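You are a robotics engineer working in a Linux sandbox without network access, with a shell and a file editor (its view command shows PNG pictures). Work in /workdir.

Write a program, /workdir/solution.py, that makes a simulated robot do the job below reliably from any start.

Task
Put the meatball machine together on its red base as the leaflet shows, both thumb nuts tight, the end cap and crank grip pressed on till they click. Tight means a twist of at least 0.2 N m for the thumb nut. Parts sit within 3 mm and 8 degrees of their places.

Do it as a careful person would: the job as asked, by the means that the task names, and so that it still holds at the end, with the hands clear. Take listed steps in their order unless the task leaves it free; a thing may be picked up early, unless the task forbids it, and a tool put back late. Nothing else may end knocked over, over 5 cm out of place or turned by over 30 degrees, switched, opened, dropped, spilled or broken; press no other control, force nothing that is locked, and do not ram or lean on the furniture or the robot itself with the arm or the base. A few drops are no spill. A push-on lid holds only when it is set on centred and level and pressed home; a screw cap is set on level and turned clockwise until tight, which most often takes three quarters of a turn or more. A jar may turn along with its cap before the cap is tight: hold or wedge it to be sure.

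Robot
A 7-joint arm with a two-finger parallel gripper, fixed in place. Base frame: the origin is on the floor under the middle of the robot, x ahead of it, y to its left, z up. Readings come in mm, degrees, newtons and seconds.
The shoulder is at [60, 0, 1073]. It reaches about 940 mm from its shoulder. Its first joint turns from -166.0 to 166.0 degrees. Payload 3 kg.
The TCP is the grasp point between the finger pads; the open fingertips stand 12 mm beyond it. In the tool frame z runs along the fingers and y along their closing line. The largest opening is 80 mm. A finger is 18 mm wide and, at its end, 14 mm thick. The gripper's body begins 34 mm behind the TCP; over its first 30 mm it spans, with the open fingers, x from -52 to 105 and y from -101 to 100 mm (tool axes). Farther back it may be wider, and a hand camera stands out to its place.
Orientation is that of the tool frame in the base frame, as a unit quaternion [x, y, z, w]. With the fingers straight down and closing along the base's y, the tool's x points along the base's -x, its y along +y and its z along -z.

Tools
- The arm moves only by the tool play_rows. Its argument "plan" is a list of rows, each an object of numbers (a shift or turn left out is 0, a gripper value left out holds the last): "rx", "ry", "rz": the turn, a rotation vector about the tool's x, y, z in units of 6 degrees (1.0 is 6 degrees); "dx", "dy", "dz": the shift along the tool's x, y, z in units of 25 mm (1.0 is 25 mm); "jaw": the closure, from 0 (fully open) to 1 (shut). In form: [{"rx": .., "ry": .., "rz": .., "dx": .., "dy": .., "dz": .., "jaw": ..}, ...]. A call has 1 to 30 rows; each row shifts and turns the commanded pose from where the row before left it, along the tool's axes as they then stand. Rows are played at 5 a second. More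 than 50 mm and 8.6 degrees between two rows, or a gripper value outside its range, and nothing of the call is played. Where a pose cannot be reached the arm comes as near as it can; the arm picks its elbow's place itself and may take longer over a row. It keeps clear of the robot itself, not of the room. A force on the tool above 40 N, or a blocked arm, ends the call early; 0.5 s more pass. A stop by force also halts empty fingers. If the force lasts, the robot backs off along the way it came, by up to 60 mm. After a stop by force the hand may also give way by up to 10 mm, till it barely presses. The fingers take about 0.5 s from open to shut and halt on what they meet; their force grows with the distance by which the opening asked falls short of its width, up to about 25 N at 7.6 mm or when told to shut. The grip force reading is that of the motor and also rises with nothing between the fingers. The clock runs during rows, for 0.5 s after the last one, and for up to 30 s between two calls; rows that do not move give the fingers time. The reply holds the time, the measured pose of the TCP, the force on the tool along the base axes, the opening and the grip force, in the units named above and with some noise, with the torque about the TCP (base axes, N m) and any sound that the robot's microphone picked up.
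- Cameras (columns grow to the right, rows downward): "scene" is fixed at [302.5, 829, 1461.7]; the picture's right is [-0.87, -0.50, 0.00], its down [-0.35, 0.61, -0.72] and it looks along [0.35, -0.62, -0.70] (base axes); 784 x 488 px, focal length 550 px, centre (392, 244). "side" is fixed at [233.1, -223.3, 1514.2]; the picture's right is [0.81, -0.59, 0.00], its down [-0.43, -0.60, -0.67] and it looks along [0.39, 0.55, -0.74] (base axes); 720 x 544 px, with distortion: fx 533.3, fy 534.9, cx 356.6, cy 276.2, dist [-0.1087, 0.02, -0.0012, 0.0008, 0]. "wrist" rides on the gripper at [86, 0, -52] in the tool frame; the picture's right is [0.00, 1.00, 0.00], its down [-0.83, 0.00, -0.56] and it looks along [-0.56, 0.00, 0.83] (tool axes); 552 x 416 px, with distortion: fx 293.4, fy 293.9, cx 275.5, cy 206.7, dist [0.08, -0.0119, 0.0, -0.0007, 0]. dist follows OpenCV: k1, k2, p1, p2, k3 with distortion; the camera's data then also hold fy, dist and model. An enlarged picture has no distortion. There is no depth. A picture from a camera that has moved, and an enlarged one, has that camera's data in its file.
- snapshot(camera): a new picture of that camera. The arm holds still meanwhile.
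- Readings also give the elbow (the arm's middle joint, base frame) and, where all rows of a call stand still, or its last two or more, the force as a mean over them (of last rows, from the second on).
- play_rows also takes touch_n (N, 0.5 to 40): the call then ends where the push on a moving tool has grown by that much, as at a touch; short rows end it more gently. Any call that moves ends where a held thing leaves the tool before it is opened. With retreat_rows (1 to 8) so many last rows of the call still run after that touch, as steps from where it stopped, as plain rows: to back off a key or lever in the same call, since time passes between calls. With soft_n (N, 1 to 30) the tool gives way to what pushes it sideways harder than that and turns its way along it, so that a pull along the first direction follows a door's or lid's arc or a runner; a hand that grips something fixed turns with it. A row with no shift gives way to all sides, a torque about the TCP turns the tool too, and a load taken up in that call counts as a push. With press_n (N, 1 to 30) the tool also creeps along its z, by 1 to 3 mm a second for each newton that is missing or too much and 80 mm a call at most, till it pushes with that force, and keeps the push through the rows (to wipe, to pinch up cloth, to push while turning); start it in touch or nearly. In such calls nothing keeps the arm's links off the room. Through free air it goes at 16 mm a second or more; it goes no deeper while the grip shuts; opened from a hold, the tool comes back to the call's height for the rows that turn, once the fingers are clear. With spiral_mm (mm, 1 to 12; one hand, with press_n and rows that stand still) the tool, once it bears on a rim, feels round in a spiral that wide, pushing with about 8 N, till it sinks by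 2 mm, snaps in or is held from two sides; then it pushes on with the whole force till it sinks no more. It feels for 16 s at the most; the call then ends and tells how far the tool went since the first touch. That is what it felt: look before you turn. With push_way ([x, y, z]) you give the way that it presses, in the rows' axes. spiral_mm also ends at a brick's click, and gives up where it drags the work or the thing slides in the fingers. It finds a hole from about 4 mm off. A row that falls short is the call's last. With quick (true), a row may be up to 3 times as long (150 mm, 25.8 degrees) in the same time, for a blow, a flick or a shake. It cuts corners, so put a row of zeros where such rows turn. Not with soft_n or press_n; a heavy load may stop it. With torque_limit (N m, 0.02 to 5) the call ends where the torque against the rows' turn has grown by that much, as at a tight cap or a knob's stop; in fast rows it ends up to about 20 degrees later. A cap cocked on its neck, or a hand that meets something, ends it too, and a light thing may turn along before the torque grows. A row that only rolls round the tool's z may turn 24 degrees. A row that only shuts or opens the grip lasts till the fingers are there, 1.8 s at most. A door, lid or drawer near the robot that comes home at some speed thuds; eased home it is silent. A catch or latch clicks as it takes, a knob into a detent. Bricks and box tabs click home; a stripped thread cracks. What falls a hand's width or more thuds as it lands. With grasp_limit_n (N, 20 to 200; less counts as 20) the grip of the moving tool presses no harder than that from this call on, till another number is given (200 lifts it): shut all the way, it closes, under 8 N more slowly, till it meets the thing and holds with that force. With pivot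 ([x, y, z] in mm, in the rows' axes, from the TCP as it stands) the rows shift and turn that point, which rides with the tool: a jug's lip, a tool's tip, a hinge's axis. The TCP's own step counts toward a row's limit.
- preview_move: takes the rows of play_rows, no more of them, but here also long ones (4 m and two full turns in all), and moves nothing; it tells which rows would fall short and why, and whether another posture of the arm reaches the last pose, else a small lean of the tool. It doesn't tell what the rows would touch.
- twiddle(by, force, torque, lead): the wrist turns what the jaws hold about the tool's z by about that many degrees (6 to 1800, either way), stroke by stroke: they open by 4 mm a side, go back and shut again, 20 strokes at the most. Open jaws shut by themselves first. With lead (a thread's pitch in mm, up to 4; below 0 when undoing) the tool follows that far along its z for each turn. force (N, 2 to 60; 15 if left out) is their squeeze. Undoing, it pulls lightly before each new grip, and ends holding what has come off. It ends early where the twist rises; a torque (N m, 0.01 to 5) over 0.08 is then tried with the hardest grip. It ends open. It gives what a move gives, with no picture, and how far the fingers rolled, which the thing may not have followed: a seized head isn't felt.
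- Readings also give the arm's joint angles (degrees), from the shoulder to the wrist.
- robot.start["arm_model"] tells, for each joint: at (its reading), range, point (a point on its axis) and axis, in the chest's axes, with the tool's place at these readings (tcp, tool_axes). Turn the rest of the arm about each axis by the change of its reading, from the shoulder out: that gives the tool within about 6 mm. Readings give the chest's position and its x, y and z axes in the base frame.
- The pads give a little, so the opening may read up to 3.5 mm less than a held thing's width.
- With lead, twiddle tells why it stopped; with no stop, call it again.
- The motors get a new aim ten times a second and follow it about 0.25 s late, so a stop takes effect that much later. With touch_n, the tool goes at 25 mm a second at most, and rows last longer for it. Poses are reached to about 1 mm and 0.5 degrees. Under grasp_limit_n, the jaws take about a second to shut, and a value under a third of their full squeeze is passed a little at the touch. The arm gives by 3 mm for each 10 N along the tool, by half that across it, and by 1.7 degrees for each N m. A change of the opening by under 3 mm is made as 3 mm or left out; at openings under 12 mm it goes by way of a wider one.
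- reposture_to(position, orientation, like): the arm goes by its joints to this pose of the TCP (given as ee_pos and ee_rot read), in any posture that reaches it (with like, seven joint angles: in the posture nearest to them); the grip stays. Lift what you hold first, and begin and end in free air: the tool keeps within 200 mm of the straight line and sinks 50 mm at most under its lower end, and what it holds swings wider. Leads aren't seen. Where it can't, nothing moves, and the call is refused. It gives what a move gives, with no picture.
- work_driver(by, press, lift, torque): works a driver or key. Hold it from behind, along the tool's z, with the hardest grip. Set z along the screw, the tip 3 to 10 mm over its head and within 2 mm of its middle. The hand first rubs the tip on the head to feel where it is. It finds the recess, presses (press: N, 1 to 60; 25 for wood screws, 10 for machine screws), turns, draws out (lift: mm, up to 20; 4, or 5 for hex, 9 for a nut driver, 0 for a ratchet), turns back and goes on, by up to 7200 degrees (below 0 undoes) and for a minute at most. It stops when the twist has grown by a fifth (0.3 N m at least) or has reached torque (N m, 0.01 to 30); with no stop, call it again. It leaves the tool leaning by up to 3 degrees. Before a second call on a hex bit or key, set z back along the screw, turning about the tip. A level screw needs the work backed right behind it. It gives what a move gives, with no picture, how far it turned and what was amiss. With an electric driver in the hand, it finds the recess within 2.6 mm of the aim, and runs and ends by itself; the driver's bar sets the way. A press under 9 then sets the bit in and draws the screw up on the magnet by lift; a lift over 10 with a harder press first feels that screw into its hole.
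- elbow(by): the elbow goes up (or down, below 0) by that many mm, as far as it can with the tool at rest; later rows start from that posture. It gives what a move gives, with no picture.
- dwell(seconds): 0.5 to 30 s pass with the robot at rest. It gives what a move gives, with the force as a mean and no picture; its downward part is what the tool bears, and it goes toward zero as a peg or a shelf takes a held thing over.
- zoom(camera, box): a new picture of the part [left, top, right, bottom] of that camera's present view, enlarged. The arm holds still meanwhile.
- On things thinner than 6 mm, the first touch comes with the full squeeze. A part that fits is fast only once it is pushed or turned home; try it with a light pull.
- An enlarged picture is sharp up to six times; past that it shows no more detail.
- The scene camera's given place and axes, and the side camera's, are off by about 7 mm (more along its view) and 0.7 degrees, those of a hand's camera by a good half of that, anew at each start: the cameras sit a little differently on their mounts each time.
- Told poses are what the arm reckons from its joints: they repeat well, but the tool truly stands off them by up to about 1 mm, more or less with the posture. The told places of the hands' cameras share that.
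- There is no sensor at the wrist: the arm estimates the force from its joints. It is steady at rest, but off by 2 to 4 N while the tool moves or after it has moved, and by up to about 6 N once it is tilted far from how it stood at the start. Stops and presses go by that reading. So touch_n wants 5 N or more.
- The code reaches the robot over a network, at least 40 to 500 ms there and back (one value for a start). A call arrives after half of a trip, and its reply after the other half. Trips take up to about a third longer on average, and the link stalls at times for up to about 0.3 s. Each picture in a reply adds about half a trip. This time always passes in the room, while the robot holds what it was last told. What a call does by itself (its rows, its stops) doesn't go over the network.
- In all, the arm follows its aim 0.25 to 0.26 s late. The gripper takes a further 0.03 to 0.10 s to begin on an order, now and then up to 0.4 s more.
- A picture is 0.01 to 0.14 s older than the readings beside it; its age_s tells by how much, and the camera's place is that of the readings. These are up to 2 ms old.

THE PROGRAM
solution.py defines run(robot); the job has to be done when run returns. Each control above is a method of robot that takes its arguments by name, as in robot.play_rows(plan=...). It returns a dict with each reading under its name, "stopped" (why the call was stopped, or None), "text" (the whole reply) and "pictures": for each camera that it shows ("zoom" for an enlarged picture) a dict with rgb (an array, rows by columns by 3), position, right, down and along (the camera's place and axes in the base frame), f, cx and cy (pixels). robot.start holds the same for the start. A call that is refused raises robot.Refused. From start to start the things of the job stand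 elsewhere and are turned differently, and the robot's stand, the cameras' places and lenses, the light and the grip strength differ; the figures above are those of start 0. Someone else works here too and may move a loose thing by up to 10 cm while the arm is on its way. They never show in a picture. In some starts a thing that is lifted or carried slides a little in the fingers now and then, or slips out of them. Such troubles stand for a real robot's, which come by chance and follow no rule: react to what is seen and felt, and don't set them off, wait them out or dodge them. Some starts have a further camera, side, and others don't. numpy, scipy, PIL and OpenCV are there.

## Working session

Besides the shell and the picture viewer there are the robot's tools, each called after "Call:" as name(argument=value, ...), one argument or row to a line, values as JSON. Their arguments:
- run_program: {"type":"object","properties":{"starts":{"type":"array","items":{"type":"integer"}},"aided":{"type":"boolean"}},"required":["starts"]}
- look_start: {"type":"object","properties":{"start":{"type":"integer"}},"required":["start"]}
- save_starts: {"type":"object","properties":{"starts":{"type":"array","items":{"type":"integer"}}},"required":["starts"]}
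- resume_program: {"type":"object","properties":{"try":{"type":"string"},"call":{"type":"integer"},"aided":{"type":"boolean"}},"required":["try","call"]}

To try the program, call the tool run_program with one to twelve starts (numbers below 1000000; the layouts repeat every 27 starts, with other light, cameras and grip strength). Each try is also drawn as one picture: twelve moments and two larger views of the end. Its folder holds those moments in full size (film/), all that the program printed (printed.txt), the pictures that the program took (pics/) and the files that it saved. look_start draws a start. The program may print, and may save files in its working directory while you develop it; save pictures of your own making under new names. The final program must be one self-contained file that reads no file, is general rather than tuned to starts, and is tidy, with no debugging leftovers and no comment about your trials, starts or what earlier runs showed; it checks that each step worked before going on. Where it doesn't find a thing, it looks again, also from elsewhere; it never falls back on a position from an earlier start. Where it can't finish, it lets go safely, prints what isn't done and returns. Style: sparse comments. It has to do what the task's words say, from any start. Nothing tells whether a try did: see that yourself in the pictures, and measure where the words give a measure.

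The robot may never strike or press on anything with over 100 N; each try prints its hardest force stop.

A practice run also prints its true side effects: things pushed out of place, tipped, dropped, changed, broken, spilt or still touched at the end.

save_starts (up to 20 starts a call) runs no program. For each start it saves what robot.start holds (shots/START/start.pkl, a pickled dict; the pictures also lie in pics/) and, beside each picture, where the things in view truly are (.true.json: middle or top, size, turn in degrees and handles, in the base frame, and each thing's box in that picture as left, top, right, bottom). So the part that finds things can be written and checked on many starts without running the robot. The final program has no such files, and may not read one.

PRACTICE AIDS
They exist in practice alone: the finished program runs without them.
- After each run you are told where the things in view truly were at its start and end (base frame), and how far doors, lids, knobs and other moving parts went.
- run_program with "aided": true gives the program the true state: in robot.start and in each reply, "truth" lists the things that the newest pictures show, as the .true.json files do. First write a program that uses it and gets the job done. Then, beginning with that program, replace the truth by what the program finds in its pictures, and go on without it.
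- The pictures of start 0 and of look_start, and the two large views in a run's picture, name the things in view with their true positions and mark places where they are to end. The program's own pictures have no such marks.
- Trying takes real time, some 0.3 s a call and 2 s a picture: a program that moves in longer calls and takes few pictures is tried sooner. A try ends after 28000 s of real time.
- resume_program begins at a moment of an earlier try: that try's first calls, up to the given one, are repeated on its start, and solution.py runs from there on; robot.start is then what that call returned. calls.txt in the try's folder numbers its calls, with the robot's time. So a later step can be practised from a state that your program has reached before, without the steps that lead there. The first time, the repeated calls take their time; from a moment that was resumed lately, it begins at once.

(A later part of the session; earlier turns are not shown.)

```bash
cd /workdir/dev && cat p5_kin.py p6_world.py p6b_plan.py
```

```text
# ---------------------------------------------------------------- the arm's geometry

class Kinematics:
    REST = np.array([0.0, 10, 0, 110, 0, 65, -45])

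    def __init__(self, start):
        model = start['arm_model']
        chest = frame(np.array(start['chest axes']).T, start['chest position'])
        self.zero = np.array(model['at'], float)
        self.low, self.high = np.array(model['range'], float).T
        self.points = apply(chest, model['point'])
        self.axes = unit(model['axis']) @ chest[:3, :3].T
        self.tool = chest @ frame(Rotation.from_matrix(np.array(model['tool_axes']).T).as_matrix(), model['tcp'])
        self.shoulder = self.points[0]
        cross = np.array([np.cross(np.eye(3), a) for a in self.axes])
        self.twist = np.zeros((2, 7, 4, 4))
        for k, rot in enumerate((cross, cross @ cross)):
            self.twist[k, :, :3, :3] = rot
            self.twist[k, :, :3, 3] = -np.einsum('nij,nj->ni', rot, self.points)

    def links(self, q):
        """How far each link is moved from where it stood at the start."""
        a = np.radians(q - self.zero)[:, None, None]
        moves = np.eye(4) + np.sin(a) * self.twist[0] + (1 - np.cos(a)) * self.twist[1]
        for i in range(1, 7):
            moves[i] = moves[i - 1] @ moves[i]
        return moves

    def forward(self, q):
        return self.links(q)[6] @ self.tool

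    def joints(self, moves):
        return (np.einsum('nij,nj->ni', moves[:, :3, :3], self.points) + moves[:, :3, 3],
                np.einsum('nij,nj->ni', moves[:, :3, :3], self.axes))

    def solve(self, goal, seed, relax=0.0, margin=4, rounds=40):
        """Joint angles for a tool pose, or None. With relax the spare freedom goes toward an easy posture."""
        low, high = self.low + margin, self.high - margin
        q = np.clip(seed, low, high)
        for i in range(rounds):
            moves = self.links(q)
            pose = moves[6] @ self.tool
            miss = np.r_[goal[:3, 3] - pose[:3, 3], 300 * cv2.Rodrigues(goal[:3, :3] @ pose[:3, :3].T)[0].ravel()]
            size = np.linalg.norm(miss)
            if size < 0.3 and (not relax or i > 12):
                return q
            points, axes = self.joints(moves)
            jac = np.r_[np.cross(axes, pose[:3, 3] - points).T, 300 * axes.T] * (np.pi / 180)
            miss *= min(1, 150 / max(size, 1e-9))
            drift = np.zeros(7)
            if relax and i < 12:
                drift = relax * (self.REST - q) * (0, 0, 1, 0, 0.3, 0, 0)
                drift += 3 * relax * (np.maximum(low + 15 - q, 0) - np.maximum(q - high + 15, 0))
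            for _ in range(2):
                step = drift + jac.T @ np.linalg.solve(jac @ jac.T + (0.002 + size * 0.004) * np.eye(6), miss - jac @ drift)
                stuck = ((q <= low) & (step < 0)) | ((q >= high) & (step > 0))
                if not stuck.any():
                    break
                jac, drift = jac * ~stuck, drift * ~stuck
            q = np.clip(q + step, low, high)
        return None

    def may_reach(self, goal):
        wrist = goal[:3, 3] - 207 * goal[:3, 2] - self.shoulder
        along = wrist @ goal[:3, 2]
        return math.hypot(along, math.sqrt(wrist @ wrist - along ** 2) - 88) < 716

    def postures(self, goal):
        """Elbow-up postures that reach a tool pose, the easiest first."""
        if not self.may_reach(goal):
            return []
        wrist, found = goal[:3, 3] - 207 * goal[:3, 2] - self.shoulder, []
        for roll in (0, 110, -110):
            seed = self.REST.copy()
            seed[0], seed[4] = math.degrees(math.atan2(wrist[1], wrist[0])), roll
            pose = self.forward(seed)
            spare = heading(inv(pose) @ swing(goal[:3, 2], pose[:3, 2]) @ goal)
            seed[6] += wrap(spare * np.sign(self.axes[6] @ self.tool[:3, 2]))
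            q = self.solve(goal, seed, relax=0.6)
            if q is not None and abs(q[2]) < 75 and not any(np.abs(q - p).max() < 25 for p in found):
                found.append(q)
                if self.strain(q) < 1:
                    break
        return sorted(found, key=self.strain)

    def swivels(self, goal, q):
        """Other postures for the same tool pose, with the elbow ever farther to either side."""
        ends = {1: q, -1: q}
        for _, side in itertools.product(range(5), ends):
            if ends[side] is not None:
                ends[side] = self.solve(goal, ends[side] + (0, 0, 22 * side, 0, 0, 0, 0))
                if ends[side] is not None:
                    yield ends[side]

    def strain(self, q):
        near = np.maximum(0, 1 - np.minimum(q - self.low, self.high - q) / 25)
        return (q[2] / 60) ** 2 + (q[4] / 120) ** 2 + 3 * np.sum(near ** 2) + 3 * max(0, 1 - (q[3] - 25) / 25) ** 2


# ---------------------------------------------------------------- what is where, and what would collide

HAND = Shape([Block((-23, -103, -112), (23, 103, -34)), Block((-32, -60, -112), (32, 60, -62)),
              Block((-53, -18, -86), (-29, 18, -47)), Block((75, -15, -87), (107, 15, -50)),
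              Block((20, -6, -100), (80, 6, -65)), Block((-25, -92, -155), (25, 106, -112)), rod(46, -265, -112)])
# Balls that cover the forearm: how far back from the wrist, how far aside, and the radius.
FOREARM = np.array([(0, -8, 54), (0, 35, 54), (0, 78, 56), (60, 82, 46), (120, 72, 44), (175, 30, 58), (230, 0, 62),
                    (300, 0, 65), (390, 0, 80)])


@functools.cache
def fingers(opening, travel=0):
    """The fingers at an opening, with the room that they pass through in closing by travel."""
    def pair(x, near, far, z0, z1):
        near, far = (opening - travel) / 2 + near, opening / 2 + far
        return Block((-x, near, z0), (x, far, z1)), Block((-x, -far, z0), (x, -near, z1))
    return Shape([*pair(9, 0, 14.6, -9, 12), *pair(10, 7, 21, -17, -9), *pair(10.5, 11, 27, -34, -17)])


def corners(shape):
    if 'corners' not in shape.cache:
        shape.cache['corners'] = np.array([c for s in shape.solids for c in itertools.product(*zip(s.lo, s.hi))])
    return shape.cache['corners']


class World:
    def __init__(self, base):
        self.base = base
        self.poses = {}
        self.fitted = []
        self.clutter = np.zeros((0, 3))
        self.rim = np.concatenate([p for p, _ in BOARD.solids[0].creases(3) if p[:, 2].min() == 0])

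    def seat(self, name):
        return self.base @ shift(STEPS[name].seat)

    def before(self, name):
        """The world as it will be when this part's turn comes."""
        future = copy.copy(self)
        future.fitted = list(STEPS)[:list(STEPS).index(name)]
        future.poses = {**self.poses, **{other: self.seat(other) for other in future.fitted if other not in self.fitted}}
        return future

    def loose(self):
        return [name for name in self.poses if name not in self.fitted]

    def machine(self):
        return [(BASE, self.base)] + [(shape_of(name), self.poses[name]) for name in self.fitted]

    def things(self, skip=()):
        fixed = [(BASE, self.base), (HOLDERS, self.base)]
        return fixed + [(shape_of(name), pose) for name, pose in self.poses.items() if name not in skip]

    def cloud(self, skip=()):
        return np.concatenate([apply(pose, shape.skin()) for shape, pose in self.things(skip)]
                              + [apply(self.base, self.rim), self.clutter])

    def height(self, points):
        """How far points are above the board or, beside it, the table."""
        p = apply(inv(self.base), points)
        return p[..., 2] + 10 * np.any((p[..., :2] < BOARD.lo[:2]) | (p[..., :2] > BOARD.hi[:2]), -1)

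    def has_room_for(self, shape, pose):
        """Whether a part can be there: neither sunk into anything nor afloat."""
        skin = apply(pose, shape.skin())
        rooms = [other.nearest(apply(inv(where), skin), 10) for other, where in self.things()]
        inside = sum(np.mean(other.distance(apply(inv(where), skin)) < 0) for other, where in self.things())
        return inside < 0.2 and -6 < min(*rooms, self.height(skin).min()) < 4

    def hand_room(self, cloud, tool, opening, cap):
        local = apply(inv(tool), cloud)
        for shape in (fingers(round(opening)), HAND):
            cap = min(shape.nearest(local, cap), self.height(apply(tool, corners(shape))).min())
        return cap

    def part_room(self, cloud, shape, pose, cap):
        return min(shape.nearest(apply(inv(pose), cloud), cap), self.height(apply(pose, shape.skin())).min())

    def arm_room(self, cloud, kinematics, q):
        points, axes = kinematics.joints(kinematics.links(q))
        back = axes[4] * np.sign(axes[4] @ (points[3] - points[5]))
        balls, radii = points[5] + FOREARM[:, :2] @ (back, axes[5]), FOREARM[:, 2]
        near = within(cloud, balls.min(0) - 110, balls.max(0) + 110)
        apart = np.linalg.norm(near[:, None] - balls, axis=2).min(0, initial=110)
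        return np.min(np.minimum(apart, self.height(balls)) - radii)


def kind_of(name):
    return name.rstrip('12 ')


def shape_of(name):
    return SHAPES[kind_of(name)]


def leaflet_points(base, views):
    """Points on the card that leans behind the board, found by its red drawings; if it isn't, on where it may stand."""
    spots = np.c_[np.r_[RED_DRAWINGS, RED_DRAWINGS + (-40, 35)], np.zeros(2 * len(RED_DRAWINGS))]
    reds = [cv2.GaussianBlur((tints(v.rgb)[0] > 0.3).astype(np.float32), (0, 0), v.focal[0] / 70) for v in views]
    lean, pose = turn(EX, 60), base @ shift(0, 220, -6)
    for scale in (1, 0.1):
        places = scale * np.array(list(itertools.product(range(-300, 301, 6), range(-100, 121, 5), [0])))
        found = []
        for yaw in scale * np.arange(-30, 31, 2):
            points = apply(pose, places[:, None] + apply(turn(EZ, yaw) @ lean, spots))
            seen = np.mean([cv2.remap(red, v.project(points)[0].astype(np.float32), None, cv2.INTER_LINEAR)
                            for red, v in zip(reds, views)], 0)
            score = seen @ np.repeat((1, -1), len(RED_DRAWINGS)) / len(RED_DRAWINGS)
            found.append((score.max(), pose @ shift(places[score.argmax()]) @ turn(EZ, yaw)))
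        score, pose = max(found, key=lambda f: f[0])
    pose, half = (pose, 214) if score > 0.08 else (base @ shift(0, 170, -6), 380)
    return apply(pose @ lean, list(itertools.product(np.linspace(-half, half, 100), np.r_[-4:60:4, 60:305:8], [0])))


def cloth_points(base, views):
    """Points on any heap of red cloth beside the board."""
    cell, heights = 8, np.arange(-5, 160, 10)
    grid = np.stack(np.meshgrid(np.arange(-720, 720, cell), np.arange(-260, 400, cell), heights, indexing='ij'), -1)
    votes, against = np.zeros((2, *grid.shape[:3]))
    for view in views:
        red = cv2.morphologyEx((tints(view.rgb)[0] > 0.45).astype(np.uint8), cv2.MORPH_CLOSE, np.ones((15, 15), np.uint8))
        red = np.maximum(2 * view.masked(), red)
        uv, depth = view.project(apply(base, grid))
        seen = view.inside(uv) & (depth > 50)
        value = red[tuple(np.where(seen, uv[..., k], 0).astype(int) for k in (1, 0))]
        votes += seen & (value == 1)
        against += seen & (value == 0)
    solid = (votes > 0) & (against == 0)
    foot = solid[..., 0] & np.any(np.abs(grid[:, :, 0, :2] - BOARD.middle[:2]) > (BOARD.hi - BOARD.middle)[:2] - 20, -1)
    foot = cv2.morphologyEx(foot.astype(np.uint8), cv2.MORPH_OPEN, np.ones((5, 5), np.uint8))
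    solid &= (heights < 15 + 1.3 * cell * cv2.distanceTransform(foot, cv2.DIST_L2, 3)[..., None]) & (foot[..., None] > 0)
    inner = solid & np.roll(solid, -1, 2)
    for axis, step in itertools.product((0, 1), (1, -1)):
        inner &= np.roll(solid, step, axis)
    return apply(base, grid[solid & ~inner])


# ---------------------------------------------------------------- choosing a grip

Grip = collections.namedtuple('Grip', 'cost pose width')
Stand = collections.namedtuple('Stand', 'cost tool opening posture')
Plan = collections.namedtuple('Plan', 'cost name grip pick lift goal final')
APPROACH = 85


@functools.cache
def grips(kind):
    """Poses of the tool in a part's frame that hold it, the soundest first."""
    shape, found = SHAPES[kind], []
    for width, (x0, x1), (z0, z1), cost, at, tilts in STRIPS[kind]:
        strip = np.array(list(itertools.product(np.arange(x0, x1 + 1, 2), [0], np.arange(z0, z1 + 0.1, 0.5))))
        heights = np.arange(z1 + 5.5, z0 + 1, -max(1.5, (z1 - z0) / (3 if cost else 5)))
        for tilt, x, z in itertools.product(tilts, np.linspace(x0, x1, 1 + (x1 - x0) // 15), heights):
            for spot in [(0, 0, 2)] + [(0, 0, 7), (4, 0, 7), (-4, 0, 7)] * (abs(tilt) > 20):
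                pose = shift(x, 0, z) @ DOWN @ turn(EY, tilt) @ shift(-np.array(spot))
                p = apply(inv(pose), strip)
                touch = strip[(np.abs(p[:, 0]) < 8.5) & (p[:, 2] > -8) & (p[:, 2] < 12.01), 2]
                length = np.ptp(touch) if len(touch) else 0
                if length < min(4.5, z1 - z0):
                    continue
                pose = at @ pose
                skin = apply(inv(pose), shape.skin())
                if HAND.nearest(skin, 4) < 3 or fingers(math.ceil(width + 1.5)).nearest(skin, 1) < -0.4:
                    continue
                lever = np.linalg.norm(np.cross(apply(pose, spot) - BALANCE.get(kind, shape.middle), pose[:3, 1]))
                found.append(Grip(cost + min(abs(tilt), 90) / 40 + 8 / length + lever / 40 + 0.1 * (spot[2] > 2), pose, width))
    return sorted(found, key=lambda grip: grip.cost)


def likenesses(kind):
    """The turns about its axis after which a part can be held, and put in its place, just the same."""
    count = {'crank': 1, 'carrier plate': 2, 'bridge bar': 2}.get(kind, 24)
    return np.array([turn(EZ, 360 * i / count) for i in range(count)])


class Site:
    """A place where a part is to be taken up or set down, with the hand's best stand there for each grip."""

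    def __init__(self, world, kinematics, name, pose, lift, taking, skip=()):
        self.world, self.kinematics, self.name, self.pose, self.taking = world, kinematics, name, pose, taking
        cloud = world.cloud((name, *skip))
        self.cloud = cloud[(np.linalg.norm(cloud - pose[:3, 3], axis=1) < 330) & (world.height(cloud) > 2)]
        self.own = apply(pose, shape_of(name).skin())
        self.lift = np.outer(np.linspace(0, 1, 2 + int(np.linalg.norm(lift) / 14))[1:], lift)
        self.known = {}

    def stand(self, grip, turns):
        key = grip.pose.tobytes(), turns.tobytes()
            self.known[key] = self.reach(self.openings(self.pose @ turns @ grip.pose, grip.width))

    def path(self, tool):
        """The shifts of the hand that must be free, the farthest last."""
        return np.r_[self.lift, np.outer((12, 25, 45, APPROACH), -tool[:3, 2])] if self.taking else self.lift

    def openings(self, tools, width):
        """The tool poses that leave room for the hand, each with its cost and the opening."""
        outline = np.r_[corners(HAND), corners(fingers(round(width)))]
        tools = tools[tools[:, 2, 2] < -0.15]
        heights = self.world.height(outline @ tools[:, :3, :3].transpose(0, 2, 1) + tools[:, None, :3, 3])
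        for tool in filter(self.kinematics.may_reach, tools[heights.min(1, initial=9) > 1.2]):
            points, shifts = apply(inv(tool), self.cloud), np.r_[[(0, 0, 0)], self.path(tool)] @ tool[:3, :3]

            def swept(shape, cap, points=points, shifts=shifts):
                near = within(points, shape.lo - cap + shifts.min(0), shape.hi + cap + shifts.max(0))
                cap = shape.nearest(near, cap)
                return cap if cap < 1.2 else shape.nearest((near - shifts[1:, None]).reshape(-1, 3), cap)

            body = swept(HAND, 9) - 1
            for spare, loss in ((14, 0), (8, 0.5), (5, 2)) * int(body > 1.2):
                opening = min(80, max(13, round(width + spare)))
                jaws = fingers(opening, opening - round(width))
                room = min(swept(jaws, body), 2 * self.world.height(apply(tool, corners(jaws))).min() - 1)
                if room > 1.2 and swept(fingers(opening), 1, apply(inv(tool), self.own), np.outer((0, 6, 12, 20, 30), -EZ)) > 0.5:
                    yield (8 - room) ** 2 / 20 + loss + (angle(tool[:3, 2], -EZ) / 55) ** 3, tool, opening
                    if room > 4:
                        break

    def reach(self, options):
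        arm, best = self.kinematics, None
        for cost, tool, opening in sorted(options, key=lambda option: option[0]):
            if best and cost >= best.cost - 0.2:
                break
            for first in arm.postures(tool):
                for q in itertools.chain([first], arm.swivels(tool, first)):
                    room = self.world.arm_room(self.cloud, arm, q)
                    far = arm.solve(shift(self.path(tool)[-1]) @ tool, q) if room > 5 else None
                    if far is not None and np.abs(far - q).max() < 50 and self.world.arm_room(self.cloud, arm, (q + far) / 2) > 5:
                        total = cost + max(arm.strain(q), arm.strain(far)) + max(0, 25 - room) / 8
                        if not best or total < best.cost:
                            best = Stand(total, tool, opening, far)
                    if room > 20:
                        break
        return best


class Planner:
    def __init__(self, world, kinematics):
        self.world, self.kinematics = world, kinematics

    def way_out(self, name, skip=()):
        """The direction in which a part can be lifted clear, or None if another lies on it."""
        skin = apply(self.world.poses[name], shape_of(name).skin())

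        def free(way, things):
            counts = np.array([[np.count_nonzero(shape.distance(apply(inv(pose), skin + way * d)) < 0)
                                for d in (0, 3, 6, 10, 14, 19, 25, 32, 40, 50)] for shape, pose in things] + [[0] * 10])
            return np.all(counts <= counts[:, :1] + 3)

        others = self.world.things((name, *skip))
        if free(EZ, others[2:]):
            return EZ
        ways = ((turn(EZ, azimuth) @ turn(EY, slope))[:3, 2] for slope in (20, 40) for azimuth in range(0, 360, 45))
        return next((way for way in ways if free(way, others)), None)

    def source(self, name, skip=()):
        way = self.way_out(name, skip)
        return None if way is None else Site(self.world, self.kinematics, name, self.world.poses[name], 50 * way, True, skip)

    def target(self, name, pose, final=False):
        """The site at which a part is set down; in the machine it comes down from above the tallest thing there."""
        tops = [apply(where, shape.hi)[2] for shape, where in self.world.machine()]
        rise = max(tops) + 14 - pose[2, 3] if final else 60
        return Site(self.world, self.kinematics, name, pose, rise * EZ, False)

    def plan(self, source, target, final=False, square=False):
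        """A grip with which a part can be taken from one site to another; with square it keeps its turn, up to right angles."""
        kind, best = kind_of(source.name), None
        turns = likenesses(kind)
        for grip in grips(kind):
            if best and grip.cost > best.grip.cost + 0.55 * (best.cost - best.grip.cost) - 0.1:
                break
            if final and kind == 'thumb nut' and grip.pose[2, 2] > -0.999:
                continue
            if max((site.pose @ turns @ grip.pose)[:, 2, 2].min() for site in (source, target)) > -0.15:
                continue
            for some in [turns[i::6] for i in range(6)] if square else [turns]:
                pick = source.stand(grip, some)
                place = pick and target.stand(grip, some)
                if place and (not best or grip.cost + pick.cost + place.cost < best.cost):
                    best = Plan(grip.cost + pick.cost + place.cost, source.name, grip, pick, source.lift[-1],
                                place.tool @ inv(grip.pose), final)
        return best

    def hardship(self, source):
        """The cost of the easiest way to take a part up at all."""
        least = math.inf
        for grip in grips(kind_of(source.name)) if source else ():
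            if grip.cost > 0.6 * least:
                break
            stand = source.stand(grip, likenesses(kind_of(source.name)))
            least = min(least, grip.cost + stand.cost) if stand else least
        return least

    def can_take(self, source):
        return self.hardship(source) < math.inf

    def shut_in(self):
        """The loose parts that will be hard to get at when their turn comes, and how hard."""
        near = [name for name in self.world.loose() if gap(self.world.poses[name], self.world.base)[0] < 260]
        planners = {name: Planner(self.world.before(name), self.kinematics) for name in near}
        costs = {name: planner.hardship(planner.source(name)) for name, planner in planners.items()}
        return {name: cost for name, cost in costs.items() if cost > 6}

    def free_spots(self, name, avoid):
        """Places on the board with much room around them and within easy reach, the best first."""
        spots = apply(self.world.base, list(itertools.product(range(-310, 311, 20), range(-150, 81, 20), [0])))
        cloud = self.world.cloud((name,))[::7]
        cloud = np.r_[cloud[self.world.height(cloud) > 3], np.reshape(avoid, (-1, 3))]
        room = np.array([np.min(np.linalg.norm((cloud - spot)[:, :2], axis=1) - 0.3 * self.world.height(cloud)) for spot in spots])
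        cost = np.abs(np.linalg.norm((spots - self.kinematics.shoulder)[:, :2], axis=1) - 560) / 150 - np.minimum(room, 80) / 25
        chosen = []
        for spot in spots[np.argsort(cost)]:
            if len(chosen) < 4 and all(np.linalg.norm(spot - other) > 70 for other in chosen):
                chosen.append(spot)
        return chosen

    def resting_poses(self, name, avoid=()):
        """Poses in which a part can be laid aside; lying, its top points toward the robot if it may."""
        kind, shape, cloud = kind_of(name), shape_of(name), self.world.cloud((name,))
        tilts = list(STANCES.get(kind, (0,)))
        tilts.sort(key=lambda tilt: abs(tilt - angle(self.world.poses[name][:3, 2], EZ)) > 70)
        spots = self.free_spots(name, avoid)
        for tilt in tilts:
            yaws = (0, 45, -45, 90, -90, 135, -135, 180) if tilt or kind in FLAT else (0,)
            for (_, yaw), (_, spot) in sorted(itertools.product(enumerate(yaws), enumerate(spots)), key=lambda p: p[0][0] + 3 * p[1][0]):
                x, y, _ = self.kinematics.shoulder - spot
                pose = turn(EZ, math.degrees(math.atan2(y, x)) + yaw) @ turn(EY, tilt) @ shift(-shape.middle)
                pose = shift(spot - apply(pose, shape.skin())[:, 2].min() * EZ) @ pose
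                if shape.nearest(apply(inv(pose), cloud), 10) > 8:
                    yield pose

    def lay_aside(self, source, onward=None, avoid=()):
        """A plan to put a part down on a free spot: if possible one from which it can be taken to the site onward."""
        name, spare = source.name, None
        for pose in itertools.islice(self.resting_poses(name, avoid), 14):
            if onward and spare and not self.plan(Site(self.world, self.kinematics, name, pose, 50 * EZ, True), onward):
                continue
            plan = self.plan(source, self.target(name, pose))
            if plan and (not onward or spare or self.plan(Site(self.world, self.kinematics, name, pose, 50 * EZ, True), onward)):
                return plan
            spare = spare or plan
        return spare

    def next_move(self, name):
        """The plan that takes a part to its goal or, failing that, one that makes way for such a plan."""
        source, target = self.source(name), self.target(name, self.world.seat(name), True)
        if source:
            plan = kind_of(name) == 'die plate' and self.plan(source, target, True, True) or self.plan(source, target, True)
            plan = plan or self.can_take(source) and self.lay_aside(source, target)
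            if plan:
                return plan
        skin = apply(self.world.poses[name], shape_of(name).skin())
        apart = {other: shape_of(other).nearest(apply(inv(self.world.poses[other]), skin), 130)
                 for other in self.world.loose() if other != name}
        near = sorted((other for other in apart if apart[other] < 130), key=apart.get)[:4]
        for some in [(other,) for other in near] + [tuple(near)] * (len(near) > 1):
            if self.can_take(self.source(name, some)):
                for other in some:
                    source = self.source(other)
                    plan = self.can_take(source) and self.lay_aside(source, avoid=skin[::20])
                    if plan:
                        return plan
        return None
```

```bash
cd /workdir/dev && cat p7_arm.py; cat d_log.py mk.sh lg.sh
```

```text
# ---------------------------------------------------------------- moving and looking

class Trouble(Exception):
    """A step didn't go as planned."""


def pose_of(reading):
    return frame(Rotation.from_quat(reading['ee_rot']).as_matrix(), reading['ee_pos'])


class Arm:
    def __init__(self, robot):
        self.robot, self.reading = robot, robot.start
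        self.kinematics = Kinematics(robot.start)
        self.aim = self.pose
        self.mount = Mount()
        self.wide = robot.start['pictures']['wrist']
        self.camera = inv(self.pose) @ View(self.wide, self.mount).told
        self.world = None
        self.held = None

    @property
    def pose(self):
        return pose_of(self.reading)

    @property
    def q(self):
        return np.array(self.reading['joint angles'], float)

    @property
    def width(self):
        return self.reading['width']

    def call(self, control, **arguments):
        try:
            reply = getattr(self.robot, control)(**arguments)
        except self.robot.Refused as refusal:
            raise Trouble(f'{control} was refused: {refusal}') from refusal
        self.reading = {**self.reading, **reply}
        return reply

    def play(self, rows, **options):
        """Plays rows and returns why they were stopped, if they were."""
        for i in range(0, len(rows), 30):
            stopped = self.call('play_rows', plan=rows[i:i + 30], **options)['stopped']
            if stopped:
                self.aim = self.pose
                return stopped
        return None

    def line(self, *goals, step=40, degrees=8, rest=0, **options):
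        rows = []
        for goal in goals:
            n = max(1, math.ceil(max(np.array(gap(self.aim, goal)) / (step, degrees))))
            poses = [blend(self.aim, goal, i / n) for i in range(n + 1)]
            for a, b in zip(poses, poses[1:]):
                move = inv(a) @ b
                values = (*move[:3, 3] / 25, *np.degrees(rotvec(move)) / 6)
                rows.append(dict(zip(('dx', 'dy', 'dz', 'rx', 'ry', 'rz'), map(float, values))))
            self.aim = goal
        return self.play(rows + [{'dz': 0.0}] * rest, **options)

    def creep(self, goal, speed=25, touch=8, clear=False):
        """A straight move that ends at a touch. Returns whether it did; with clear, a touch is a Trouble."""
        distance, twist = gap(self.aim, goal)
        stopped = (distance > 0.3 or twist > 0.2) and self.line(goal, step=speed / 5, degrees=speed / 10, touch_n=touch)
        if stopped and (clear or self.held and self.width < 0.5):
            raise Trouble(f'the move was stopped: {stopped}')
        return bool(stopped)

    def jaws(self, opening, **options):
        return self.play([{'jaw': float(np.clip(1 - opening / 80, 0, 1))}], **options)

    def settle(self, goal):
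        """In free air: takes up what is left between the measured pose and the goal, beyond the joints' play."""
        for _ in range(2):
            distance, twist = gap(self.pose, goal)
            if distance < 1.2 and twist < 0.8:
                break
            self.aim = blend(self.pose, goal, min(0.5, 0.6 / distance))
            self.line(goal)

    def repose(self, q, splits=3):
        """Moves the joints straight to a posture, in halves where the tool would swing wide or dip."""
        goal, half = self.kinematics.forward(q), (self.q + q) / 2
        path = np.array([self.kinematics.forward(p)[:3, 3] for p in np.linspace(self.q, q, 9)])
        swings = np.linalg.norm(path - np.linspace(path[0], path[-1], 9), axis=1).max() > 150
        try:
            if splits and (swings or path[:, 2].min() < path[[0, -1], 2].min() - 35):
                raise Trouble('the way is too long for one move')
            reply = self.call('reposture_to', position=goal[:3, 3].tolist(), like=q.tolist(),
                              orientation=Rotation.from_matrix(goal[:3, :3]).as_quat().tolist())
        except Trouble:
            if not splits:
                raise
            self.repose(half, splits - 1)
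            self.repose(q, splits - 1)
            return
        self.aim = goal
        if reply['stopped'] or gap(self.pose, goal)[0] > 5:
            self.aim = self.pose
            raise Trouble(f"the arm didn't get there: {reply['stopped']}")

    def room(self, cloud, q, cap):
        tool = self.kinematics.forward(q)
        cap = min(self.world.hand_room(cloud, tool, self.width, cap), self.world.arm_room(cloud, self.kinematics, q) + 10)
        if self.held:
            cap = self.world.part_room(cloud, shape_of(self.held[0]), tool @ self.held[1], cap)
        return cap

    def sweep_is_free(self, cloud, a, b, margin):
        """Checks a move by the joints; only its ends may be nearer to things than the margin."""
        span = max(float(np.abs(b - a) @ (13, 13, 8, 9, 5, 5, 2.5)), 1)
        ends = min(margin, self.room(cloud, a, margin) - 2), min(margin, self.room(cloud, b, margin) - 2)
        done = 0
        while done < span:
            room = self.room(cloud, a + (b - a) * done / span, 50)
            if room < min(margin, ends[0] + 0.1 * done, ends[1] + 0.1 * (span - done)):
                return False
            done += max(8, room)
        return True

    def raised(self, q, lift):
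        tool = self.kinematics.forward(q)
        inward = unit((self.kinematics.shoulder - tool[:3, 3]) * (1, 1, 0))
        for lean in (0, 0.3, 0.7):
            up = self.kinematics.solve(shift(lift * (EZ + lean * inward)) @ tool, q)
            if up is not None and np.abs(up - q).max() < 60:
                return up
        return None

    def travel(self, q):
        """Goes to a posture by the joints, over whatever is in the way."""
        cloud = self.world.cloud(self.held[:1] if self.held else ())
        here, free = self.q, functools.partial(self.sweep_is_free, cloud, margin=22)
        lifts = (0, 60, 130, 220)
        starts, ends = ({lift: self.raised(end, lift) if lift else end for lift in lifts} for end in (here, q))
        for up, down in sorted(itertools.product(lifts, lifts), key=lambda p: sum(p) + 50 * np.count_nonzero(p)):
            a, b = starts[up], ends[down]
            if a is not None and b is not None and free(a, b) and free(here, a) and free(b, q):
                for via in [a] * bool(up) + [b] * bool(down) + [q]:
                    self.repose(via)
                return
        raise Trouble('no free way for the arm')

    def effort(self, q):
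        return np.abs((q - self.q) * (1.3, 1.3, 1.3, 1, 1, 1, 1)).max() / 90 + self.kinematics.strain(q)

    def vantage(self, target, directions, distances):
        """The easiest posture from which the hand camera sees the target from one of these directions."""
        cloud, options = self.world.cloud(), []
        for distance in distances:
            for way, roll in itertools.product(directions, range(0, 360, 40)):
                camera = shift(target + unit(way) * distance) @ swing(EZ, -unit(way)) @ turn(EZ, roll) @ turn(EX, -8)
                tool = camera @ inv(self.camera)
                if angle(tool[:3, 2], -EZ) < 50:
                    options.append((gap(tool, self.pose)[1] / 90 + gap(tool, self.pose)[0] / 600, tool))
            found = []
            for _, tool in sorted(options, key=lambda o: o[0]):
                if self.world.hand_room(cloud, tool, 80, 30) >= 30:
                    found += [q for q in self.kinematics.postures(tool)[:1] if self.room(cloud, q, 30) >= 25]
                if len(found) >= 5:
                    break
            if found:
                return min(found, key=self.effort)
            options = []
        return None

    def window(self, points):
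        """The part of the hand camera's present picture that holds these points."""
        p = self.wide
        q = apply(inv(self.pose @ self.camera @ self.mount.fix), points)
        xy = np.clip(q[:, :2] / np.maximum(q[:, 2:], 5), -1.2, 1.2)
        r2 = np.sum(xy ** 2, 1, keepdims=True)
        k = p.get('dist', (0, 0))
        uv = xy * (1 + k[0] * r2 + k[1] * r2 ** 2) * p['f'] + (p['cx'], p['cy'])
        size = np.array(p['rgb'].shape[1::-1])
        return np.clip(uv.min(0), 0, size), np.clip(uv.max(0), 0, size), size

    def zoom(self, middle, half, size):
        middle = np.clip(middle, half, size - half)
        box = np.r_[middle - half, middle + half]
        return self.call('zoom', camera='wrist', box=[int(round(v)) for v in box])['pictures']['zoom']

    def picture(self, points, tiles=1):
        """An enlarged picture of these points, pieced together from up to tiles x tiles pictures."""
        lo, hi, size = self.window(points)
        half = size * np.clip(np.max((hi - lo) / size) / tiles * (1.06 if tiles > 1 else 1), 1 / 6, 1) / 2
        counts = np.clip(np.ceil((hi - lo) / (1.9 * half)), 1, tiles).astype(int)
        middles = [np.linspace(a + h, b - h, n) if n > 1 else [(a + b) / 2] for a, b, h, n in zip(lo, hi, half, counts)]
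        shots = [self.zoom(np.array(m), half, size) for m in itertools.product(*middles)]
        view = View(shots[0] if len(shots) == 1 else stitch(shots), self.mount)
        view.blockers = [(fingers(round(self.width)), self.pose)]
        return view


def stitch(shots):
    """Joins pictures that were taken from one pose."""
    focal = float(np.median([s['f'] for s in shots]))
    spans = np.array([[(np.array(corner) - (s['cx'], s['cy'])) / s['f'] for corner in ((0, 0), s['rgb'].shape[1::-1])]
                      for s in shots])
    centre = -spans[:, 0].min(0) * focal
    size = tuple(int(v) for v in spans[:, 1].max(0) * focal + centre)
    total, weight = 0, 1e-6
    for s in shots:
        k = focal / s['f']
        warp = np.array([[k, 0, centre[0] - k * s['cx']], [0, k, centre[1] - k * s['cy']]])
        fade = cv2.distanceTransform(np.pad(np.ones(np.array(s['rgb'].shape[:2]) - 4, np.uint8), 2), cv2.DIST_C, 3)
        fade = cv2.warpAffine(np.minimum(fade, 12), warp, size)[..., None]
        total = total + fade * cv2.warpAffine(s['rgb'][..., :3], warp, size, flags=cv2.INTER_CUBIC, borderMode=cv2.BORDER_REPLICATE)
        weight = weight + fade
    rgb = cv2.inpaint((total / weight + 0.5).astype(np.uint8), (weight[..., 0] < 0.01).astype(np.uint8), 1, cv2.INPAINT_NS)
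    return {**shots[0], 'rgb': rgb, 'f': focal, 'fy': focal, 'cx': centre[0], 'cy': centre[1]}



# ======== development wrapper
import pickle, time, os, traceback, glob
np.set_printoptions(precision=1, suppress=True, linewidth=200)
class Dev: n = 0; calls = 0; job = None; t0 = time.time(); truth = {}; pend = []; logf = None; quiet = False
def log(*a):
    Dev.logf = Dev.logf or open('log.txt', 'w')
    print('[%d %.0fs/%.0f]' % (Dev.calls, Dev.job.arm.reading['t'], time.time() - Dev.t0), *a, file=Dev.logf, flush=True)
def rel(T):
    T = inv(Dev.job.world.base) @ T
    return '(%.1f %.1f %.1f | %.1f %.1f yaw %.0f)' % (*T[:3, 3], *np.degrees(np.arcsin(np.clip(T[:2, 2], -1, 1))), heading(T))
def vs_truth(name, T):
    ts = [t for t in Dev.truth.get(kind_of(name), [])]
    if not ts: return ''
    m = apply(T, shape_of(name).middle); t = min(ts, key=lambda t: np.linalg.norm(m - t['centre']))
    return 'err %s tilt %s' % (Dev.job.world.base[:3, :3].T @ (m - t['centre']), t['tilt'])
def flush():
    job = Dev.job
    for v, meta in Dev.pend:
        w = job.world
        items = [(shape_of(n), T) for n, T in w.poses.items()] + [(BASE, w.base)]
        held = [(shape_of(job.arm.held[0]), meta['tool'] @ job.arm.held[1])] if job.arm.held else []
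        bl, v.blockers = v.blockers, v.blockers[:1]
        S = 2; im = cv2.resize(v.rgb, None, fx=S, fy=S, interpolation=cv2.INTER_CUBIC)
        for k, (sh, T) in enumerate(items + held):
            if v.inside(v.project(apply(T, sh.skin()[::30]))[0]).any():
                for u in v.outline(sh, T, 1.5, [x for j, x in enumerate(items + held) if j != k])[1]:
                    cv2.circle(im, tuple(np.round((u * S + .5) * 4).astype(int).tolist()), 4, (0, 255, 0) if k < len(items) else (255, 0, 255), -1, cv2.LINE_AA, 2)
        v.blockers = bl
        cv2.imwrite('v%03d.jpg' % meta['n'], cv2.resize(im, None, fx=1 / S, fy=1 / S, interpolation=cv2.INTER_AREA)[..., ::-1], [1, 88])
        meta.update(poses=dict(w.poses), fitted=list(w.fitted), base=w.base, held=job.arm.held, fix=job.arm.mount.fix)
        pickle.dump(meta, open('v%03d.pkl' % meta['n'], 'wb'))
    Dev.pend = []
_call, _picture = Arm.call, Arm.picture
def call(self, control, **a):
    if control != 'zoom' and Dev.job.world is not None: flush()
    r = _call(self, control, **a); Dev.calls += 1
    if r.get('truth'):
        for k in {t['name'] for t in r['truth']}: Dev.truth[k] = [t for t in r['truth'] if t['name'] == k]
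    extra = {k: v for k, v in r.items() if k not in Dev.keys and not k.startswith(('joints allow', 'mean force')) and 'times;' not in k}
    if control == 'reposture_to': extra['dq'] = np.abs(self.q - a['like']).max().round(1); extra['q'] = self.q.round()
    if control != 'zoom':
        opts = {k: v for k, v in a.items() if k not in ('plan', 'position', 'orientation', 'like')}
        log('   ', control, len(a.get('plan', ())), opts, rel(self.pose) if Dev.job.world else '', 'F', np.array(r.get('ft_force', ())), 'w', r.get('width'), (r['stopped'] or '').replace('the force on the tool changed by as much as was asked', 'TOUCH').split('; the commanded')[0], extra or '')
    if control in ('twiddle',) or 'press_n' in a or 'sound' in r.get('text', ''): log('      TEXT', ' / '.join(l for l in r['text'].split('\n') if not l.startswith(('ee_', 'joint', 'elbow', 'chest', 'ft_force', 't:'))))
    return r
def picture(self, points, tiles=1):
    v = _picture(self, points, tiles); Dev.n += 1
    Dev.pend.append((v, dict(n=Dev.n, tag='', png=cv2.imencode('.png', v.rgb)[1], told=v.told, focal=v.focal, centre=v.centre, tool=self.pose, width=self.width, q=self.q, truth=dict(Dev.truth))))
    log('    picture v%03d' % Dev.n, 'f %.0f' % v.focal[0])
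    return v
Arm.call, Arm.picture = call, picture
def wrap_(cls, name, before=None, after=None):
    f = getattr(cls, name)
    def g(self, *a, **k):
        if before: before(self, *a, **k)
        try: r = f(self, *a, **k)
        except Trouble as t:
            log('  TROUBLE in', name, t); raise
        if after: after(self, r, *a, **k)
        return r
    setattr(cls, name, g)
def save_state(job, name):
    pickle.dump(dict(t=job.arm.reading['t'], base=job.world.base, poses=job.world.poses, fitted=job.world.fitted, clutter=job.world.clutter, fix=job.arm.mount.fix,
                     aim=job.arm.aim, shut_in=job.shut_in, start={k: v for k, v in job.start.items()}), open('state%04d.pkl' % Dev.calls, 'wb'))
    log('ADVANCE', name)
wrap_(Job, 'advance', save_state)
wrap_(Job, 'take', lambda j, p: log('  TAKE', p.name, 'final' if p.final else 'aside', 'cost %.1f w %.1f open %d tau %.0f' % (p.cost, p.grip.width, p.pick.opening, angle(p.grip.pose[:3, 2], -EZ)), rel(j.world.poses[p.name]), 'q', p.pick.posture.round()))
wrap_(Scout, 'resting', after=lambda s, r, name, *a: log('  resting %.2f' % r[0], rel(r[1]), vs_truth(name, r[1])))
_quality = quality
def quality(*a):
    Dev.q.append(_quality(*a)); return Dev.q[-1]
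Dev.q = []
def pre_hold(j, v): Dev.hold = j.arm.held[1]; Dev.q = []
def post_hold(j, r, v):
    d = j.arm.held[1] @ inv(Dev.hold); m = shape_of(j.arm.held[0]).middle
    log('  hold q', np.array(Dev.q) * 100, 'moved', apply(j.arm.held[1], m) - apply(Dev.hold, m), 'rot', np.degrees(rotvec(d)), rel(j.carried()), vs_truth(j.arm.held[0], j.carried()))
wrap_(Job, 'check_hold', pre_hold, post_hold)
wrap_(Job, 'gates', after=lambda j, r, *a: log('  gates', *[rel(g) for g in r]))
wrap_(Job, 'lower', after=lambda j, r, *a: log('  LOWER short %.1f' % r, rel(j.carried())))
wrap_(Job, 'bring', after=lambda j, r, *a: log('  brought, stand %.1f open %d' % (r[1].cost, r[1].opening), rel(r[1].tool), 'q', j.arm.q.round()))
wrap_(Job, 'inspect', lambda j, n: Dev.q.clear(), lambda j, r, n: log('  INSPECT', n, np.array(Dev.q) * 100, rel(j.world.poses[n]) if n in j.world.poses else '', vs_truth(n, j.world.poses[n]) if n in j.world.poses else '',
      [t['centre'] for t in Dev.truth.get(kind_of(n), [])]))
wrap_(Scout, 'set_up', after=lambda s, r, st: log('SET UP', s.world.base[:3, 3], heading(s.world.base), 'missing', [n for n in STEPS if n not in s.world.poses]))
def run(robot):
    Dev.keys = set(robot.start) | {'stopped', 'text', 'pictures', 'truth'}
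    try:
        if robot.start['t'] > 0:
            files = sorted(glob.glob('/workdir/runs/*/state*.pkl'), key=os.path.getmtime, reverse=True)
            f, S = next((f, S) for f in files for S in [pickle.load(open(f, 'rb'))] if abs(S['t'] - robot.start['t']) < 1.5 and np.linalg.norm(S['aim'][:3, 3] - robot.start['ee_pos']) < 3)
            now, robot.start = robot.start, S['start']
            Dev.keys |= set(S['start'])
            job = Dev.job = Job(robot); job.arm.reading = {**S['start'], **now}; job.arm.aim = S['aim']; job.arm.mount.fix = S['fix']
            w = job.arm.world = World(S['base']); w.poses, w.fitted, w.clutter, job.shut_in = S['poses'], S['fitted'], S['clutter'], S['shut_in']
            Dev.calls = int(f[-8:-4]); log('RESUMED', f)
            job.assemble()
        else:
            job = Dev.job = Job(robot)
            job.run()
    except Exception:
        log(traceback.format_exc()); print(traceback.format_exc()[-600:])
    flush(); print('fitted', len(Dev.job.world.fitted), 'real %.0f s' % (time.time() - Dev.t0))
#!/bin/bash
cd /workdir/dev; cat p[0-9]*.py "$@" > ../solution.py; python3 -m py_compile ../solution.py && wc -l ../solution.py
#!/bin/bash
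# lg.sh run [full]
if [ -n "$2" ]; then sed -e 's/{.stopped in row.*//' /workdir/runs/$1/log.txt | cut -c1-210; else grep -v -e ' play_rows ' -e ' picture v' -e '^  File' -e '^    ' /workdir/runs/$1/log.txt | cut -c1-200; fi
```

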